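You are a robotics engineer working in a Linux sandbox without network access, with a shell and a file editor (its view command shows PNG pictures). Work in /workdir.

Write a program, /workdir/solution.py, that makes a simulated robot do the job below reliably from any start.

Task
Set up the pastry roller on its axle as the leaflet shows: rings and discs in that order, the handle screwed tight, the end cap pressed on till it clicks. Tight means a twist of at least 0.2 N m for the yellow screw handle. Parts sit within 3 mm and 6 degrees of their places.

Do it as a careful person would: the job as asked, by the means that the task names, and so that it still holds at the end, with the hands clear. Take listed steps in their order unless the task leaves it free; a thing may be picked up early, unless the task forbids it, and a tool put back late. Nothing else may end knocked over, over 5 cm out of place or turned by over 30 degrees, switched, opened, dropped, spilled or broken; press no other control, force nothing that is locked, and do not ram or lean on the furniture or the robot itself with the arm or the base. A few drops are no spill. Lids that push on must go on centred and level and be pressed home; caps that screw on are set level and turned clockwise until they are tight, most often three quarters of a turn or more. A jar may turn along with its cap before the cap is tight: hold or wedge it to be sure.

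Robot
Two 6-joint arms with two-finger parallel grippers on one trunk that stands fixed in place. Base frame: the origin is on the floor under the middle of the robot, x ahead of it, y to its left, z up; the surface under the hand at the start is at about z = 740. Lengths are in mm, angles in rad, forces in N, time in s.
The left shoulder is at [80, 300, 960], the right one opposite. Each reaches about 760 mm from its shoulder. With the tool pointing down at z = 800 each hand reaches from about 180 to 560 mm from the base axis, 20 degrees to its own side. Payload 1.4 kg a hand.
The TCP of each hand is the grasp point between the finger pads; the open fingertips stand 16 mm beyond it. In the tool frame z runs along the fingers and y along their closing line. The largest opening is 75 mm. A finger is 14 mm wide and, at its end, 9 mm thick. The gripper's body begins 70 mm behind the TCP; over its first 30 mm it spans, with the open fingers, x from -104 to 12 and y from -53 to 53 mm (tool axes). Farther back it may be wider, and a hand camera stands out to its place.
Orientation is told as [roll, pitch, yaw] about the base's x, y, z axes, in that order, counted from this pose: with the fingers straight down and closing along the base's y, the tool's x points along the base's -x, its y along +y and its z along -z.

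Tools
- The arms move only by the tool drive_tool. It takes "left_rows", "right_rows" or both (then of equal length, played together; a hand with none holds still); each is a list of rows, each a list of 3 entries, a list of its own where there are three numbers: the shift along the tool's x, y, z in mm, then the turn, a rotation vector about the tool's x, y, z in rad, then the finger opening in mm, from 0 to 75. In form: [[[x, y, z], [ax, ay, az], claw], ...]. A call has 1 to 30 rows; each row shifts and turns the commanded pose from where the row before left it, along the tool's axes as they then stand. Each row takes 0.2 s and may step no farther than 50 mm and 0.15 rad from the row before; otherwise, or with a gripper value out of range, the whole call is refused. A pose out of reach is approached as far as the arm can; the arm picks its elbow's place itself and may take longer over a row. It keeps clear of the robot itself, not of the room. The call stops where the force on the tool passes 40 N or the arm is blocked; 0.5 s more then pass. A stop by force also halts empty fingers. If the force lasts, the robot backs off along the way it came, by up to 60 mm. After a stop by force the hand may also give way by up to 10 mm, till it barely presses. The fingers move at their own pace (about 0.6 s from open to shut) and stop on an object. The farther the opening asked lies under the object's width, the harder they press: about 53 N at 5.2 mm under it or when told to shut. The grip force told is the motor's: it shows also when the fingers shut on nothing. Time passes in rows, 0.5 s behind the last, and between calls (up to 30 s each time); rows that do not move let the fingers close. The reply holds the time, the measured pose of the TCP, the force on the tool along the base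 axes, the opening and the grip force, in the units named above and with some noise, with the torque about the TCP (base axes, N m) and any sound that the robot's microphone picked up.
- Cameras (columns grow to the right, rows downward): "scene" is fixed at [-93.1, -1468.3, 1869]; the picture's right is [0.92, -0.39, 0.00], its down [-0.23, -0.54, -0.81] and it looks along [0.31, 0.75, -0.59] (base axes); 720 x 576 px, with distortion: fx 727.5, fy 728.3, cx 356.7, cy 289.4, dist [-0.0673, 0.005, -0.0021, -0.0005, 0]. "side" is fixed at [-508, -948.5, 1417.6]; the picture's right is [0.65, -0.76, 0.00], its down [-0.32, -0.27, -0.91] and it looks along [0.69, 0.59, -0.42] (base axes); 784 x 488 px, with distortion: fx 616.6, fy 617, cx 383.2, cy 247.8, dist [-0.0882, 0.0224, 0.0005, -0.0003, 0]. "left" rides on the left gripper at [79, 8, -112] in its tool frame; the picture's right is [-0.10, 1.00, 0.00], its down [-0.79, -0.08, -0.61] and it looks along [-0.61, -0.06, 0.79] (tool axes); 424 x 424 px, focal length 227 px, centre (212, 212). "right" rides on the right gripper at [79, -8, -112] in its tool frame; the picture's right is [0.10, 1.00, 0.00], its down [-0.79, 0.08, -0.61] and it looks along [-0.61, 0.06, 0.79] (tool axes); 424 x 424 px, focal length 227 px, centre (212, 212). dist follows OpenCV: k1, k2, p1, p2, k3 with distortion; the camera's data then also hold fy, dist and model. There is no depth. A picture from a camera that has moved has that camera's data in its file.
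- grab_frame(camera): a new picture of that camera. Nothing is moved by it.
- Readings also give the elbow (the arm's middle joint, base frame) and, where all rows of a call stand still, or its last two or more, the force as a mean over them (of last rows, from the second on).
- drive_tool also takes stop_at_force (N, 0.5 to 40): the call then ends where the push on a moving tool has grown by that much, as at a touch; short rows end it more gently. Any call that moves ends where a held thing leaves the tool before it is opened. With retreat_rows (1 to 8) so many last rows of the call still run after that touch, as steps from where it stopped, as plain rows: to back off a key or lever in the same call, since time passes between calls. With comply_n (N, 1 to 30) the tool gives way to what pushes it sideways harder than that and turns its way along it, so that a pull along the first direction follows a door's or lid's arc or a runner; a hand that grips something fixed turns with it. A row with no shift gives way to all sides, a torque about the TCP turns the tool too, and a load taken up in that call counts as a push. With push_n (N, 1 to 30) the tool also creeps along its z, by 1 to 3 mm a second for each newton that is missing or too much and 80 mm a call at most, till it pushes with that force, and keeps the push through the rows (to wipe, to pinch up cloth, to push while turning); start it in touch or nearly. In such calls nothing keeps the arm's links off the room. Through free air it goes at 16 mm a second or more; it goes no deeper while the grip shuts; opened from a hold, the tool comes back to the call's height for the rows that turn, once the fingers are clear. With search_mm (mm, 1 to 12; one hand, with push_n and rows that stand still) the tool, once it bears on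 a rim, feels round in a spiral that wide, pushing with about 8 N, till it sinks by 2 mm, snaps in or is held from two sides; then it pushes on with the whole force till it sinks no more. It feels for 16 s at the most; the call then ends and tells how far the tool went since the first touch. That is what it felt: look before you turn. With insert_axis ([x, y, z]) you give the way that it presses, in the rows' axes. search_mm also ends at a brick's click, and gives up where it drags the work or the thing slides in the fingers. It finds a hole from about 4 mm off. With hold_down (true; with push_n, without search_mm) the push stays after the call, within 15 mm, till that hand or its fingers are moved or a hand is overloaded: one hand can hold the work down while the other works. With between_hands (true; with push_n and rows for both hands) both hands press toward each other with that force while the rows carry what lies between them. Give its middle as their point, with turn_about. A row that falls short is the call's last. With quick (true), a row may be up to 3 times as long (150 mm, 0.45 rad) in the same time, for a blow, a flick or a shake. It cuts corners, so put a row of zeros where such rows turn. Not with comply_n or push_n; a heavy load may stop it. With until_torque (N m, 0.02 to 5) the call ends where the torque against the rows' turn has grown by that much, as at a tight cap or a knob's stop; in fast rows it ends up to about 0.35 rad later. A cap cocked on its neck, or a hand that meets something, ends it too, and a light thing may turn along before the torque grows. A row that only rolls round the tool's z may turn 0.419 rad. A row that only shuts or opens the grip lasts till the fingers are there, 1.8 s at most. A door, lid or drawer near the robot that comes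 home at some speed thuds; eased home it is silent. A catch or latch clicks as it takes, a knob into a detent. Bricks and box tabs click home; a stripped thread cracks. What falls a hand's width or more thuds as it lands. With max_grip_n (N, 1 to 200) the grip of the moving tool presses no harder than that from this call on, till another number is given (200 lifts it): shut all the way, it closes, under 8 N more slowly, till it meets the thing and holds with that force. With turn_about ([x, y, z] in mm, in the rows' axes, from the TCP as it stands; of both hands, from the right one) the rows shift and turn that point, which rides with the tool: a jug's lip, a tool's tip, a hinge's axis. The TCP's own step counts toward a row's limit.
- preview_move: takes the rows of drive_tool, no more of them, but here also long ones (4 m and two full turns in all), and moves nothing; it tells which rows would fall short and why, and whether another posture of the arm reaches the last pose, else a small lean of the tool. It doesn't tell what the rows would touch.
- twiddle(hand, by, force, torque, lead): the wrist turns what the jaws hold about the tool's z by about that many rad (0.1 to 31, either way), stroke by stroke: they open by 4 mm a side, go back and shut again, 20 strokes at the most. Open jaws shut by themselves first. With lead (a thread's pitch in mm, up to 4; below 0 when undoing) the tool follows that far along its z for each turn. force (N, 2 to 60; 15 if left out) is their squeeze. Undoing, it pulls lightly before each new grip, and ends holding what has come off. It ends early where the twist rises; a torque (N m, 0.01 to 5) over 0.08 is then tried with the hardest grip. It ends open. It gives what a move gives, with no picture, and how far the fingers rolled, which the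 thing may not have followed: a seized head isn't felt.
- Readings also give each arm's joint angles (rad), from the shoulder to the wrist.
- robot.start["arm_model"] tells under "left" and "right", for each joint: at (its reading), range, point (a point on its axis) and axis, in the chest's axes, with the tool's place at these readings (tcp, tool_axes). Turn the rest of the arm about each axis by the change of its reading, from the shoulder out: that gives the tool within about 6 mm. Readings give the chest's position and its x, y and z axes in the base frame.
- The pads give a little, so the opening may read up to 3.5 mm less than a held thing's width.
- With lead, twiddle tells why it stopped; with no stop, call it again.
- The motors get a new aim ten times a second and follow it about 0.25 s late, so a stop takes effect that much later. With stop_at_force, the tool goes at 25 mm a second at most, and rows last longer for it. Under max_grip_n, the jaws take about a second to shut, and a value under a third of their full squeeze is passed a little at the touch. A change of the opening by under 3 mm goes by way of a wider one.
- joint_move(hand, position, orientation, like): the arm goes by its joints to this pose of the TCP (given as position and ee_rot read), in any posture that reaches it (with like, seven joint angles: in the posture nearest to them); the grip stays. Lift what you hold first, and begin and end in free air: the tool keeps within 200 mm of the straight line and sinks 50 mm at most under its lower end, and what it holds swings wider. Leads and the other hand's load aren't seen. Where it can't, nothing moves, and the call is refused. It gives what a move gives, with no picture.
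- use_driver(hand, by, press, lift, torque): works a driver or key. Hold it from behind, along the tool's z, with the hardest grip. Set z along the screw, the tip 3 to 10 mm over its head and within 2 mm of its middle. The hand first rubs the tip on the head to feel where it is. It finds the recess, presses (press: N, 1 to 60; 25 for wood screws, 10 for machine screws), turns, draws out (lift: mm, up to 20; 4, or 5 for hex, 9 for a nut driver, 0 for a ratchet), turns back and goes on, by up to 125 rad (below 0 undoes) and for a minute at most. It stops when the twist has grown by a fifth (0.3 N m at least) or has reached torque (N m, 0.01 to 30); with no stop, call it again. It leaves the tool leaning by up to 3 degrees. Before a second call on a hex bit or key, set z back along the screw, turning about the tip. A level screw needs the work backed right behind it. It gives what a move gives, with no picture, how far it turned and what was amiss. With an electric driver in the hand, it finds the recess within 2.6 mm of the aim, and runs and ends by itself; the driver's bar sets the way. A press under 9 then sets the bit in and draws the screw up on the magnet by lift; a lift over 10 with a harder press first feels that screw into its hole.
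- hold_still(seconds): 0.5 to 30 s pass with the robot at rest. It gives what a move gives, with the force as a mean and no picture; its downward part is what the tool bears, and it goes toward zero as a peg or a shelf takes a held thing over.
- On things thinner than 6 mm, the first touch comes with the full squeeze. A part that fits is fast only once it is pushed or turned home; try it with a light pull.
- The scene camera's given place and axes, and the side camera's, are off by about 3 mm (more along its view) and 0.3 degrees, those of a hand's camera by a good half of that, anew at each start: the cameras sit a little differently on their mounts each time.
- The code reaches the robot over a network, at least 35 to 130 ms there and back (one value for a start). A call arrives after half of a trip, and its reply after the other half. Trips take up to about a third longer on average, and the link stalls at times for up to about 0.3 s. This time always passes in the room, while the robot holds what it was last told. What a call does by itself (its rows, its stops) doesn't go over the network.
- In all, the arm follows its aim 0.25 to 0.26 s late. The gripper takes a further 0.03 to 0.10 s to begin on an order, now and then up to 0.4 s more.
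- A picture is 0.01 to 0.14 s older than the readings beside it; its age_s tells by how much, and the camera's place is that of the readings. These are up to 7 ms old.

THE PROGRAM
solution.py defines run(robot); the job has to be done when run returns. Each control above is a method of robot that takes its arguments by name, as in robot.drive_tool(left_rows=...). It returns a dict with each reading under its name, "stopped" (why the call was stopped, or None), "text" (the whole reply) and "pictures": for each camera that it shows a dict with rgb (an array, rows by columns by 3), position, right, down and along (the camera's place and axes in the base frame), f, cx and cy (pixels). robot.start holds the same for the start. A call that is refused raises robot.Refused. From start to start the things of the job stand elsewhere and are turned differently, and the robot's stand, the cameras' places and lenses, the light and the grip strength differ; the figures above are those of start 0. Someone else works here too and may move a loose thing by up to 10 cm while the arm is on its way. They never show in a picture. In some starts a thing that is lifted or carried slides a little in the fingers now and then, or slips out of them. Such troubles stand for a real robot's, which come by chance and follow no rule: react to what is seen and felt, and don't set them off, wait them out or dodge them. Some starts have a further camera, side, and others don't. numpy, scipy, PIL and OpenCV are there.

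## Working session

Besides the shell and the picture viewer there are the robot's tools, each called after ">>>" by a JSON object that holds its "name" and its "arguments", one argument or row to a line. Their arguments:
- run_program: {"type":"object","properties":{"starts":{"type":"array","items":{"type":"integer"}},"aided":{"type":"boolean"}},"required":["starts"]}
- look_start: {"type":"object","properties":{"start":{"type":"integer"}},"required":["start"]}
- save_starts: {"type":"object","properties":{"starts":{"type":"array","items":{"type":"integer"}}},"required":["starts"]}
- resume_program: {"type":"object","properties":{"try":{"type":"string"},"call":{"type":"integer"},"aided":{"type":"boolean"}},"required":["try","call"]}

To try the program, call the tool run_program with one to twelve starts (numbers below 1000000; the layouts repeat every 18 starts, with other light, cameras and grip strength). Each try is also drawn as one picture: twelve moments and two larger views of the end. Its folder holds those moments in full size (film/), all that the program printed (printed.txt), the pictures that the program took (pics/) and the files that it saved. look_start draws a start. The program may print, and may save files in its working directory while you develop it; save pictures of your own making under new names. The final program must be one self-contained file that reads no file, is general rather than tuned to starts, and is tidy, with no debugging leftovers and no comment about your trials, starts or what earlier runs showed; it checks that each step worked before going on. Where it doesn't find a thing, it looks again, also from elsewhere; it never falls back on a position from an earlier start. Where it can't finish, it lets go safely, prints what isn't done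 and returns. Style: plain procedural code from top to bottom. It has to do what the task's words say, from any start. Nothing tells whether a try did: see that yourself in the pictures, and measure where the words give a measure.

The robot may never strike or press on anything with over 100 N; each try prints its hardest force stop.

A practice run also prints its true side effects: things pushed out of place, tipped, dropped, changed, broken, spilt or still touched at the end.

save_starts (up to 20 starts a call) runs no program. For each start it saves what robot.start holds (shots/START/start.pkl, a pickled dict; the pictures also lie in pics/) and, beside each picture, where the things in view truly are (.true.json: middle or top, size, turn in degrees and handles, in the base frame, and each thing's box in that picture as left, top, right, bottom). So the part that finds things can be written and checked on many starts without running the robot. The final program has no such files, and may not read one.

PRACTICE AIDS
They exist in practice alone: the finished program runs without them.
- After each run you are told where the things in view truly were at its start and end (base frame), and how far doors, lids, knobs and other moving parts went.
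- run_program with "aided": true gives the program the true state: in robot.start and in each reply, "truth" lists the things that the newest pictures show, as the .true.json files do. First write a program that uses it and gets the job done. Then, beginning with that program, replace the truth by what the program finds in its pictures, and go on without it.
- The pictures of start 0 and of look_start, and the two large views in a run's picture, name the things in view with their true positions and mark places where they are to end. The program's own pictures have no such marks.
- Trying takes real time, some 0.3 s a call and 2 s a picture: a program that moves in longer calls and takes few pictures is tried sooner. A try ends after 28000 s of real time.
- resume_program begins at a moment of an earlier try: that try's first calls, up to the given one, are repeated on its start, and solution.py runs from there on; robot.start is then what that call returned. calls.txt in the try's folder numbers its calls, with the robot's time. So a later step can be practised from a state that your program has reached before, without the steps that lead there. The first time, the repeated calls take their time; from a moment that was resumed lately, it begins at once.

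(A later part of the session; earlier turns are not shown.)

```bash
cd /workdir && cat src/c_vision.py src/d_survey.py
```

```text
# ---------------------------------------------------------------- pictures

def colour_masks(image):
    red, green, blue = np.moveaxis(image, -1, 0)
    warm, mild, value = np.log(red / green), np.log(green / blue), image.max(-1)
    grey = (abs(warm - 0.01) < 0.09) & (abs(mild - 0.01) < 0.14)
    masks = {
        "yellow": (mild > 0.7) & (warm < 0.12 + 0.16 * mild) & (warm > -0.1) & (value > 45),
        "orange": (warm > 0.42) & (mild > 0.45) & (warm > 0.2 + 0.2 * mild) & (value > 60),
        "green": (warm < -0.25) & (mild > 0.38) & (value > 25),
        "blue": (mild < -0.2) & (warm < -0.2) & (value > 30),
        "white": grey & (value > 125),
        "grey": grey & (value > 45),
        "black": (value < 85) & (abs(warm) < 0.25) & (abs(mild) < 0.25),
        "wood": (warm > 0.13) & (warm < 0.5) & (mild > 0.15) & (mild < 0.62) & (value > 45),
        "table": (warm < -0.09) & (warm > -0.3) & (mild > -0.06) & (mild < 0.22) & (value > 70),
    }
    return {name: mask.astype(np.float32) for name, mask in masks.items()}


def axes_of(picture):
    u, _, v = np.linalg.svd(np.array([picture["right"], picture["down"], picture["along"]]).T)
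    return u @ v


def develop(picture, camera):
    """Turn a picture into a view: colours balanced on the mint table top, sorted into masks."""
    raw = picture["rgb"].astype(np.float32) + 2
    warm, mild = np.log(raw[..., 0] / raw[..., 1]), np.log(raw[..., 1] / raw[..., 2])
    table = (warm < -0.05) & (warm > -0.35) & (mild > -0.05) & (mild < 0.35) & (raw[..., 1] > 70)
    gains = world.setdefault("gains", {})
    if table.mean() > 0.04:
        gains[camera] = np.float32([142, 170, 162]) / np.median(raw[table], 0)
    image = raw * gains.get(camera, np.float32(1))
    return {"image": image, "masks": colour_masks(image), "p": np.array(picture["position"], float),
            "R": axes_of(picture), "f": np.array([picture["f"], picture.get("fy", picture["f"])]),
            "centre": np.array([picture["cx"], picture["cy"]]) - 0.5,
            "dist": np.array(picture.get("dist", np.zeros(5)), float), "in_front": []}


def project(view, points):
    local = (points - view["p"]) @ view["R"]
    flat = local[..., :2] / np.maximum(local[..., 2:], 5)
    if view["dist"].any():
        (k1, k2, p1, p2, k3), x, y = view["dist"], flat[..., 0], flat[..., 1]
        r = np.minimum(x * x + y * y, 2)
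        stretch = 1 + r * (k1 + r * (k2 + r * k3))
        flat = np.stack([x * stretch + 2 * p1 * x * y + p2 * (r + 2 * x * x),
                         y * stretch + p1 * (r + 2 * y * y) + 2 * p2 * x * y], -1)
    return view["centre"] + view["f"] * flat


def back_project(view, pixels, z):
    flat = cv2.undistortPoints(((pixels - view["centre"]) / view["f"])[:, None], np.eye(3), view["dist"])[:, 0]
    rays = np.c_[flat, np.ones(len(flat))] @ view["R"].T
    return view["p"] + rays * ((z - view["p"][2]) / np.minimum(rays[:, 2:], -1e-3))


def sample(image, pixels):
    grid = pixels.reshape(-1, pixels.shape[-2], 2).astype(np.float32)
    values = [cv2.remap(image, grid[i:i + 30000], None, cv2.INTER_LINEAR) for i in range(0, len(grid), 30000)]
    return np.concatenate(values).reshape(pixels.shape[:-1] + image.shape[2:])


def in_picture(view, pixels, border=4):
    size = np.array(view["image"].shape[1::-1])
    return ((pixels > border) & (pixels < size - 1 - border)).all(-1)


# ---------------------------------------------------------------- shapes

def ring_shape(colour, face, radius, bevel):
    return [(colour, np.vstack([drum(face, 0, 18), drum(radius, bevel, 18 - bevel)]))]


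FINGERTIP = np.array([[6.5, 0, 14.5], [6.5, 2.5, 14.5], [-5, 0, 15.4], [7.1, 0, -12], [7.1, 6.7, -12], [-26.7, 0, -12]])
FINGER = np.vstack([FINGERTIP, [[x, y, -66] for x in (-68, 12) for y in (0, 34)]])
PALM = np.array([[x, y, z] for x in (-104, 14) for y in (-72, 72) for z in (-100, -64)], float)


def finger_pair(finger, opening):
    return [(finger + [0, opening / 2, 0]) * [1, side, 1] for side in (-1, 1)]


# Each kind of thing as convex pieces with their colours, standing on its own origin.
SHAPES = {
    "white": [("white", circle(28.2, 9.7))],
    "disc": [("yellow", drum(13, 0, 10))]
            + [("yellow", drum(9.5, 4.1, 6.5, 24) + centre) for centre in circle(16.75, 0, 12)],
    "orange": ring_shape("orange", 20.6, 23.2, 1.5),
    "green": ring_shape("green", 21.2, 23.5, 2.3),
    "blue": ring_shape("blue", 21.3, 23.8, 1.5),
    "handle": [("yellow", np.vstack([drum(16.2, 0, 6), drum(17, 0.8, 5.2)])),
               ("yellow", drum(13.9, 6, 57, 6)), ("yellow", drum(4.5, 57, 64))],
    "cap": [("black", np.vstack([drum(13.6, 0, 13), circle(10, 15.7)]))],
    "fingertips": [("black", tip) for tip in finger_pair(FINGERTIP, 75)],
    "board": [("wood", slab(121.75, 1.2, 7))],
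    "plate": [("any", slab(1, 0, 1) * PLATE)],
    "column": [("grey", drum(24, 0, 70))],
    "axle": [("yellow", drum(16.6, 69.6, AXLE_SEAT)), ("yellow", drum(12.9, 45, 69.6)),
             ("any", drum(5.9, AXLE_SEAT, 185)), ("any", drum(3.5, 185, AXLE_TIP))],
}
SHAPES.update({"close " + kind: SHAPES[kind] + [("any", circle(6.8, HEIGHT[kind]))] for kind in ORDER})
SHAPES.update({"close white": [("any", drum(27.8, 0.4, 9.6)), ("any", circle(27.8, 9.7)), ("any", circle(6.8, 10))],
               "close handle": SHAPES["handle"], "close cap": SHAPES["cap"]})
SYMMETRY = {"disc": np.pi / 6, "handle": np.pi / 3}


def new_thing(kind, p, yaw=0.0):
    return {"kind": kind, "p": np.array(p, float), "R": about(2, yaw)}


def pieces(thing):
    shape = thing.get("shape") or SHAPES[thing["kind"]]
    return [(colour, thing["p"] + points @ thing["R"].T) for colour, points in shape]


def paint(canvas, view, points, value):
    pixels = np.clip(project(view, points), -3000, 3000)
    cv2.fillConvexPoly(canvas, cv2.convexHull(np.int32(np.round(pixels * 16))), value, shift=4)


def outline(view, points):
    """Points along a convex piece's outline, two pixels apart, with their outward normals."""
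    pixels = project(view, points)
    first = cv2.convexHull(pixels.astype(np.float32), returnPoints=False).ravel()
    second = np.append(first[1:], first[0])
    sides = pixels[second] - pixels[first]
    lengths = norm(sides)
    ends = np.append(0, np.cumsum(lengths))
    places = np.arange(1, ends[-1], max(2, ends[-1] / 500))
    k = np.searchsorted(ends, places) - 1
    share = ((places - ends[k]) / lengths[k])[:, None]
    normals = sides[k, ::-1] * [1, -1] / lengths[k, None]
    return points[first[k]] * (1 - share) + points[second[k]] * share, normals


def visible_outlines(view, things, others):
    """The stretches of the things' outlines that nothing known hides: {(index, colour): (points, normals)}."""
    layers = [(norm(points.mean(0) - view["p"]) + 1e4 * (thing["kind"] == "board"), index, colour, points)
              for index, thing in enumerate(things + others) for colour, points in pieces(thing)
              if ((points - view["p"]) @ view["R"][:, 2]).min() > 15]
    layers.sort(key=lambda layer: -layer[0])
    canvas = np.full(view["image"].shape[:2], -1, np.int32)
    for rank, points in enumerate([layer[3] for layer in layers] + view["in_front"]):
        paint(canvas, view, points, min(rank, len(layers)))
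    colours = np.array([layer[2] for layer in layers] + ["", ""])
    stretches = {}
    for rank, (_, index, colour, points) in enumerate(layers):
        if index < len(things):
            points, normals = outline(view, points)
            stretches.setdefault((index, colour), []).append(np.c_[points, normals, np.full(len(points), rank)])
    found = {}
    for (index, colour), table in stretches.items():
        points, normals, rank = np.split(np.vstack(table), [3, 5], 1)
        pixels, rank = project(view, points), rank[:, 0]
        free = in_picture(view, pixels)
        for step in (1.6, 3):
            column, row = np.int32(np.round(pixels + step * normals) * free[:, None]).T
            beyond = canvas[row, column]
            free &= (beyond <= rank) & ((colours[beyond] != colour) | (beyond == rank) | (colour == "any"))
        if free.any():
            found[index, colour] = points[free], normals[free]
    return found


def find_edges(view, colour, pixels, normals, reach):
    """How far along each normal the edge of this colour lies, and whether there is one."""
    steps = np.arange(-reach - 2.5, reach + 2.6, 0.5)
    line = pixels[:, None] + steps[:, None] * normals[:, None]
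    profile, rows, k = sample(view["image"], line), np.arange(len(line)), np.arange(5, len(steps) - 5)
    contrast = np.minimum(norm(profile[:, k - 2] - profile[:, k + 2]) / 22, 1.2)
    contrast += 0.002 * norm(profile[:, k - 1] - profile[:, k + 1])
    if colour != "any":
        total = np.c_[np.zeros(len(line)), np.cumsum(sample(view["masks"][colour], line), 1)]
        coloured = (total[:, k] - total[:, k - 5] - total[:, k + 6] + total[:, k + 1]) / 5
        contrast = 0.6 * (contrast + coloured) if view.get("close up") else coloured
    best = np.argmax(contrast - 0.25 * abs(steps[k]) / reach, 1)
    window = profile[rows[:, None], k[best, None] + np.arange(-5, 6)]
    found = contrast[rows, best] > 0.6
    if colour == "wood":  # the board's side is dark, so only the table's green is told from it
        found &= colour_masks(window[:, -2:].mean(1) + 1)["table"] > 0
        window = window @ [[-0.8], [1], [0]]
    inside, outside = window[:, :2].mean(1), window[:, -2:].mean(1)
    jump = inside - outside
    share = np.einsum("nsc,nc->ns", window - outside[:, None], jump) / (norm(jump)[:, None] ** 2 + 1)
    offsets = steps[k[best]] - 2.75 + 0.5 * np.clip(share, 0, 1).sum(1)
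    return offsets, found & (norm(jump) > 12) & in_picture(view, pixels + offsets[:, None] * normals)


def nudged(body, change):
    return {**body, "p": body["p"] + change[:3], "R": rotation(change[3:]) @ body["R"]}


def align(view, things, spreads, camera_spread=0.0, others=(), reaches=(6, 4, 2.5, 2)):
    """Fit the things and the camera to the picture's edges.

    A spread is a 6 x 6 matrix, or its diagonal, that tells how far a body may shift and turn.
    Gives the fitted view (with the count of matched edge points as its support), the fitted things,
    the share of each outline that was matched, and the covariance.
    """
    prior = np.zeros((6 * len(things) + 7,) * 2)
    for i, spread in enumerate([camera_spread, *spreads]):
        prior[6 * i:6 * i + 6, 6 * i:6 * i + 6] = spread if np.ndim(spread) == 2 else np.eye(6) * spread
    prior[-1, -1] = 0.25
    x, information = np.zeros(len(prior)), np.eye(len(prior))
    matched, expected = np.zeros(len(things)), np.zeros(len(things))

    def bodies():
        change = (prior @ x)[:-1].reshape(-1, 6)
        return nudged(view, change[0]), [nudged(thing, c) for thing, c in zip(things, change[1:])]

    for reach in reaches:
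        seen, placed = bodies()
        rows, misses, owners = [np.zeros((0, len(x)))], [np.zeros(0)], [np.zeros(0, int)]
        expected[:] = 0
        for (index, colour), (points, normals) in visible_outlines(seen, placed, list(others)).items():
            pixels = project(seen, points)
            offsets, found = find_edges(seen, colour, pixels, normals, reach)
            slope = 10 * turned(project(seen, points[:, None] + 0.1 * np.eye(3)) - pixels[:, None], normals)
            row = np.zeros((len(points), len(x)))
            row[:, :6] = -np.c_[slope, np.cross(points - seen["p"], slope)]
            row[:, 6 * index + 6:6 * index + 12] = np.c_[slope, np.cross(points - placed[index]["p"], slope)]
            row[:, -1] = 1
            rows.append(row[found] @ prior)
            misses.append(offsets[found])
            owners.append(np.full(found.sum(), index))
            expected[index] += len(points)
        rows, misses, owners = np.vstack(rows), np.concatenate(misses), np.concatenate(owners)
        misses = misses + rows[:, :-1] @ x[:-1]
        for scale in (reach, reach / 2, reach / 3, reach / 3):
            weights = 1 / (1 + ((misses - rows @ x) / scale) ** 2) / max(0.8, reach / 3) ** 2
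            information = np.eye(len(x)) + rows.T @ (rows * weights[:, None])
            x = np.linalg.solve(information, rows.T @ (weights * misses))
        matched = np.bincount(owners, abs(misses - rows @ x) < 1, len(things))
    seen, placed = bodies()
    covariance = prior @ np.linalg.inv(information) @ prior.T
    return {**seen, "support": matched.sum()}, placed, matched / np.maximum(expected, 12), covariance


def fit_thing(view, thing, spread, others=(), reaches=(8, 5, 3, 2, 2)):
    """Fit one thing, trying its lobes or corners both ways. Gives the thing and the share matched."""
    turns = (0, SYMMETRY[thing["kind"]] / 2) if thing["kind"] in SYMMETRY else (0,)
    fits = [align(view, [{**thing, "R": thing["R"] @ about(2, turn)}], [spread], 0.0, others, reaches)
            for turn in turns]
    best = max(fits, key=lambda fit: fit[2][0])
    return best[1][0], best[2][0]


def fit_closely(view, part, spread, others=(), reaches=(3, 2, 2)):
    """Fit a part that is nearly in place, also by its hole and by edges that gloss or shade has paled."""
    model = {**part, "kind": "close " + part["kind"]}
    _, (fitted,), (share,), _ = align({**view, "close up": True}, [model], [spread], 0.0, others, reaches)
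    return {**fitted, "kind": part["kind"], "score": share}


# ---------------------------------------------------------------- finding things

def in_workspace(p):
    reach = np.minimum(*(norm(p[..., :2] - [60, 300 * side]) for side in SIDE.values()))
    inside = (p[..., 0] > 120) & (reach < 800)
    return inside & (before_leaflet(p) > 0) if "leaflet" in world else inside


def before_leaflet(p):
    """How far a point lies in front of the leaning leaflet, or beside it."""
    foot, toward, half_width = world["leaflet"]
    aside = abs((p - foot) @ np.cross(UP, toward)) - half_width
    return np.maximum(0.87 * ((foot - p) @ toward + LEAFLET_LEAN * (p[..., 2] - TABLE_Z)), aside)


def open_mask(view, colour, known):
    """A colour's mask without the pixels that the fingers or known things account for."""
    hidden = np.zeros(view["image"].shape[:2], np.uint8)
    for points in view["in_front"] + [points for thing in known for _, points in pieces(thing)]:
        if ((points - view["p"]) @ view["R"][:, 2]).min() > 5:
            paint(hidden, view, points, 1)
    return view["masks"][colour] * (1 - cv2.dilate(hidden, np.ones((3, 3), np.uint8)))


def spot(view, kind, z, known=(), R=np.eye(3)):
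    """Places at height z where a patch has this kind's colour, size and shape: (score, place), best first."""
    colour = SHAPES[kind][0][0]
    body = np.vstack([points for c, points in SHAPES[kind] if c == colour])
    body = body[::max(1, len(body) // 40)] @ R.T
    middle = (body.min(0) + body.max(0)) / 2
    mask, ground = open_mask(view, colour, known), np.maximum(view["masks"]["table"], view["masks"]["wood"])
    pixels = np.argwhere(mask > 0)[:, ::-1].astype(float)
    if not len(pixels):
        return []
    cells = np.round((back_project(view, pixels, z + middle[2]) - middle) / 3) @ [1, 1j, 0]
    places = np.unique(cells)
    places = np.c_[3 * places.real, 3 * places.imag, np.full(len(places), z)]
    places = places[in_workspace(places)]
    if len(places):
        places = places[sample(ground, project(view, places[:, None] + middle + circle(42, 0, 10))).mean(1) > 0.15]
    if not len(places):
        return []
    corners = project(view, places[:, None] + body)
    rim = np.take_along_axis(corners, np.argmax(corners @ circle(1, 0, 16)[:, :2].T, 1)[..., None], 1)
    centre = (rim.min(1, keepdims=True) + rim.max(1, keepdims=True)) / 2
    spokes = rim - centre
    inner = np.concatenate([centre + share * spokes for share in (0.6, 0.8)], 1)
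    outer = centre + spokes * (1.2 + 1.5 / (norm(spokes)[..., None] + 0.1))
    score = sample(mask, inner).mean(1) * (1 - sample(mask, outer).mean(1)) * (norm(spokes).mean(1) > 3)
    if kind == "axle":
        score *= sample(view["masks"]["grey"], project(view, places[:, None] + circle(30, 10, 12))).mean(1)
    else:
        score *= np.minimum(1, sample(ground, outer).mean(1) / 0.5)
    found = []
    while score.max() > 0.3 and len(found) < 8:
        best = np.argmax(score)
        found.append((score[best], places[best]))
        score[norm(places - places[best]) < 36] = 0
    return found


def find_board(view):
    """The peg board as the best square of wood and parts on the table: (score, thing)."""
    grid = np.stack(np.meshgrid(np.arange(0, 900, 4.0), np.arange(-800, 800, 4.0), TABLE_Z + BOARD_TOP), -1)[:, :, 0]
    pixels, masks = project(view, grid), view["masks"]
    plan = sample(masks["wood"] + 0.7 * (masks["yellow"] - masks["table"]), pixels)
    offsets = np.stack(np.meshgrid(*[np.arange(-200, 201, 4.0)] * 2, 0), -1)[:, :, 0]
    best = (0, None)
    for yaw in np.arange(0, np.pi / 2, 0.04):
        edge = abs(offsets @ about(2, yaw)).max(-1)
        inner, outer = edge < BOARD_HALF, (edge >= BOARD_HALF) & (edge < BOARD_HALF + 20)
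        score = cv2.filter2D(plan, -1, np.float32(inner / inner.sum() - 0.6 * outer / outer.sum()))
        score *= in_workspace(grid)
        k = np.unravel_index(np.argmax(score), score.shape)
        if score[k] > best[0]:
            best = (score[k], new_thing("board", grid[k] - BOARD_TOP * UP, yaw))
    return best


def foot_line(origin, yaw, distance, span):
    """Points along the foot of a leaflet that lies this far toward yaw, the way toward it and the way up its face."""
    along, across = heading(yaw)[..., None, :], heading(yaw + np.pi / 2)[..., None, :]
    return origin + distance[..., None, None] * along + span[:, None] * across, along, LEAFLET_LEAN * along + UP


def find_leaflet(view):
    """The leaflet behind the board, roughly: the middle of its foot, the heading toward it, and its half width."""
    yaw, distance = np.meshgrid(np.arange(-1.6, 1.61, 0.035), np.arange(170, 460, 5.0))
    foot, along, slope = foot_line(world["board"]["p"], yaw, distance, np.linspace(-130, 130, 27))
    grey = view["image"].mean(-1)
    inked = np.float32(cv2.morphologyEx(grey, cv2.MORPH_BLACKHAT, np.ones((9, 9), np.uint8)) > 35)
    face = np.concatenate([project(view, foot + height * slope) for height in range(30, 200, 20)], -2)
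    score = (sample(view["masks"]["table"], project(view, foot - 12 * along)).mean(-1)
             * sample(view["masks"]["grey"], project(view, foot + 10 * slope)).mean(-1)
             * sample(view["masks"]["grey"], face).mean(-1) * np.minimum(1, 8 * sample(inked, face).mean(-1)))
    k = np.unravel_index(np.argmax(score), score.shape)
    return foot[k].mean(0), along[k][0], 1000.0


def refine_leaflet(views):
    """Set the leaflet's foot on the line where the views show the table meeting paper, up to where bare table shows."""
    middle, toward, _ = world["leaflet"]
    yaw, distance = np.meshgrid(np.arctan2(toward[1], toward[0]) + np.arange(-0.3, 0.31, 0.015), np.arange(-45, 46, 3))
    foot, along, slope = foot_line(middle, yaw, distance, np.arange(-600, 601, 15))
    meeting = sum(sample(view["masks"]["table"], project(view, foot - gap * along))
                  * sample(view["masks"]["grey"], project(view, foot + gap * slope))
                  for view in views for gap in (4, 8, 14))
    k = np.unravel_index(np.argmax(meeting[..., 25:56].sum(-1)), yaw.shape)
    bare = on_map(world["bare"], foot[k] + 20 * along[k])
    paper = np.flatnonzero(np.convolve((meeting[k] > 0.5) & ~bare, np.ones(3), "same") > 2)
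    if len(paper) > 10:
        first, last = foot[k][paper[[0, -1]]]
        world["leaflet"] = (first + last) / 2, along[k][0], norm(last - first) / 2 + 45


def pegs():
    board = world["board"]
    grid = np.array([[i * PEG_PITCH, j * PEG_PITCH, PEG_SEAT] for i in (-1, 0, 1) for j in (-1, 0, 1)])
    return board["p"] + grid @ board["R"].T


def beyond_board(p):
    """How far a place lies outside the board's edge; below zero on it."""
    return abs((p - world["board"]["p"]) @ world["board"]["R"])[..., :2].max(-1) - BOARD_HALF


def from_stand(p):
    """A place in the axes of the plate under the axle."""
    return (p - world["axle"]["p"]) @ world["axle"]["plate"]


def ground_at(p):
    return TABLE_Z + BOARD_TOP * (beyond_board(p) < 0)


TABLE_GRID = np.stack(np.meshgrid(np.arange(-200, 1000, 8.0), np.arange(-900, 900, 8.0), TABLE_Z), -1)[:, :, 0]


def mark_bare(view):
    """Note where a view shows the bare table. All else, but for the job's own things, counts as clutter."""
    world["bare"] |= sample(open_mask(view, "table", []), project(view, TABLE_GRID)) > 0.9
    world["bare"] |= beyond_board(TABLE_GRID) < 20
    for part in world["parts"]:
        world["bare"] |= norm((TABLE_GRID - part["p"])[..., :2]) < RADIUS[part["kind"]] + 20
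    if "axle" in world:
        world["bare"] |= (abs(from_stand(TABLE_GRID)) < PLATE + 20).all(-1)
    bare = cv2.morphologyEx(np.uint8(world["bare"]), cv2.MORPH_CLOSE, np.ones((3, 3), np.uint8))
    core = cv2.findNonZero(cv2.erode(bare, np.ones((5, 5), np.uint8)))
    clutter = cv2.fillConvexPoly(np.zeros_like(bare), cv2.convexHull(core), 1) > bare
    world["from clutter"] = 8 * cv2.distanceTransform(np.uint8(~clutter), cv2.DIST_L2, 3)


def on_map(chart, p):
    """What a chart of the table holds at these places."""
    cells = np.int32(np.round((p - TABLE_GRID[0, 0])[..., 1::-1] / 8))
    row, column = np.moveaxis(np.clip(cells, 0, np.array(chart.shape) - 1), -1, 0)
    return chart[row, column]


def fixtures():
    """The axle with all that is on it as one thing, in a list that is empty until the axle is found."""
    shape, top = SHAPES["axle"][:2], AXLE_SEAT
    for part in world["stack"]:
        shape += [(colour, points @ part["R"].T + top * UP) for colour, points in SHAPES[part["kind"]]]
        top += HEIGHT[part["kind"]]
    shape += [(colour, np.maximum(points, [-99, -99, top])) for colour, points in SHAPES["axle"][2:]
              if points[:, 2].max() > top]
    return [{**world["axle"], "shape": shape}] if "axle" in world else []


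def rests_level(kind, p):
    """Whether a part at this place has a peg's seat, the board or the table under it."""
    from_peg = norm((pegs() - p)[:, :2]).min()
    if p[2] == TABLE_Z + PEG_SEAT:
        return kind in ORDER and from_peg < 9
    return p[2] == ground_at(p) and (from_peg - 12 if p[2] > TABLE_Z else beyond_board(p)) > RADIUS[kind] - 5


def examine(view, guess, others):
    """Fit a part to a view: level on what lies under it or, where that fits clearly worse, leaning."""
    kind, half = guess["kind"], HEIGHT[guess["kind"]] / 2
    rough, coloured = fit_thing(view, guess, [8, 8, 5, 0.15, 0.15, 0.12], others)
    free = fit_closely(view, rough, [4, 4, 4, 0.1, 0.1, 0.1], others, (4, 3, 2, 2))
    fits = [{**free, "score": free["score"] - 0.12, "level": False}]
    for z in (TABLE_Z, TABLE_Z + BOARD_TOP, TABLE_Z + PEG_SEAT):
        p = back_project(view, project(view, free["p"] + half * free["R"][:, 2])[None], z + half)[0]
        p[2] = z
        if rests_level(kind, p):
            level = new_thing(kind, p, np.arctan2(free["R"][1, 0], free["R"][0, 0]))
            fits.append({**fit_closely(view, level, [4, 4, 0, 0, 0, 0.1], others, (4, 3, 2, 2)), "level": True})
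    best = max(fits, key=lambda fit: fit["score"])
    best["dbg"] = np.array([coloured] + [f["score"] for f in fits])  #D
    return {**best, "score": min(best["score"], coloured + 0.25)}


def candidates(view, kinds):
    """Rough places where a view shows something like a part of these kinds, best first."""
    found = [{**new_thing(kind, p), "score": score}
             for kind in kinds for score, p in spot(view, kind, TABLE_Z + BOARD_TOP, fixtures())]
    return sorted(found, key=lambda thing: -thing["score"])


def in_plain_sight(view, thing):
    """Whether a view shows nearly all of a thing's outline, large enough to judge it."""
    points = thing["p"] + drum(RADIUS[thing["kind"]], 0, HEIGHT[thing["kind"]], 8) @ thing["R"].T
    if norm(thing["p"] - view["p"]) > 2.2 * view["f"][0] or not in_picture(view, project(view, points)).all():
        return False
    hidden = np.zeros(view["image"].shape[:2], np.uint8)
    for front in view["in_front"]:
        paint(hidden, view, front, 255)
    return sample(hidden, project(view, points)).mean() < 20


def has_gone(view, part):
    """Whether a view shows the bare table or board where a part was."""
    kind = part["kind"]
    middle = part["p"] + drum(0.6 * RADIUS[kind], 0.3 * HEIGHT[kind], 0.7 * HEIGHT[kind], 8) @ part["R"].T
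    ground = view["masks"]["table"] + view["masks"]["wood"]
    return in_plain_sight(view, part) and sample(ground, project(view, middle)).mean() > 0.8


def update_parts(view):
    """Bring the list of loose parts in line with a hand camera's view."""
    seen = []
    for guess in candidates(view, set(world["wanted"])):
        sight = view["p"] - guess["p"]
        steepness = sight[2] / norm(sight)
        if in_plain_sight(view, guess) and steepness > 0.3 and all(norm(p["p"] - guess["p"]) > 20 for p in seen):
            part = examine(view, guess, fixtures())
            if part["score"] > 0.72:
                seen.append({**part, "score": part["score"] - norm(sight) / 2000 - 0.25 * (1 - steepness)})
    world["parts"] = [part for part in world["parts"] if not has_gone(view, part)]
    for part in world["parts"]:
        part["score"] *= 0.85 if in_plain_sight(view, part) else 1
    kept = []
    for part in sorted(seen + world["parts"], key=lambda part: -part["score"]):
        room = sum(other["kind"] == part["kind"] for other in kept) < world["wanted"].count(part["kind"])
        if room and all(norm((other["p"] - part["p"])[:2]) > 25 for other in kept):
            kept.append(part)
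    world["parts"] = kept
    mark_bare(view)
```

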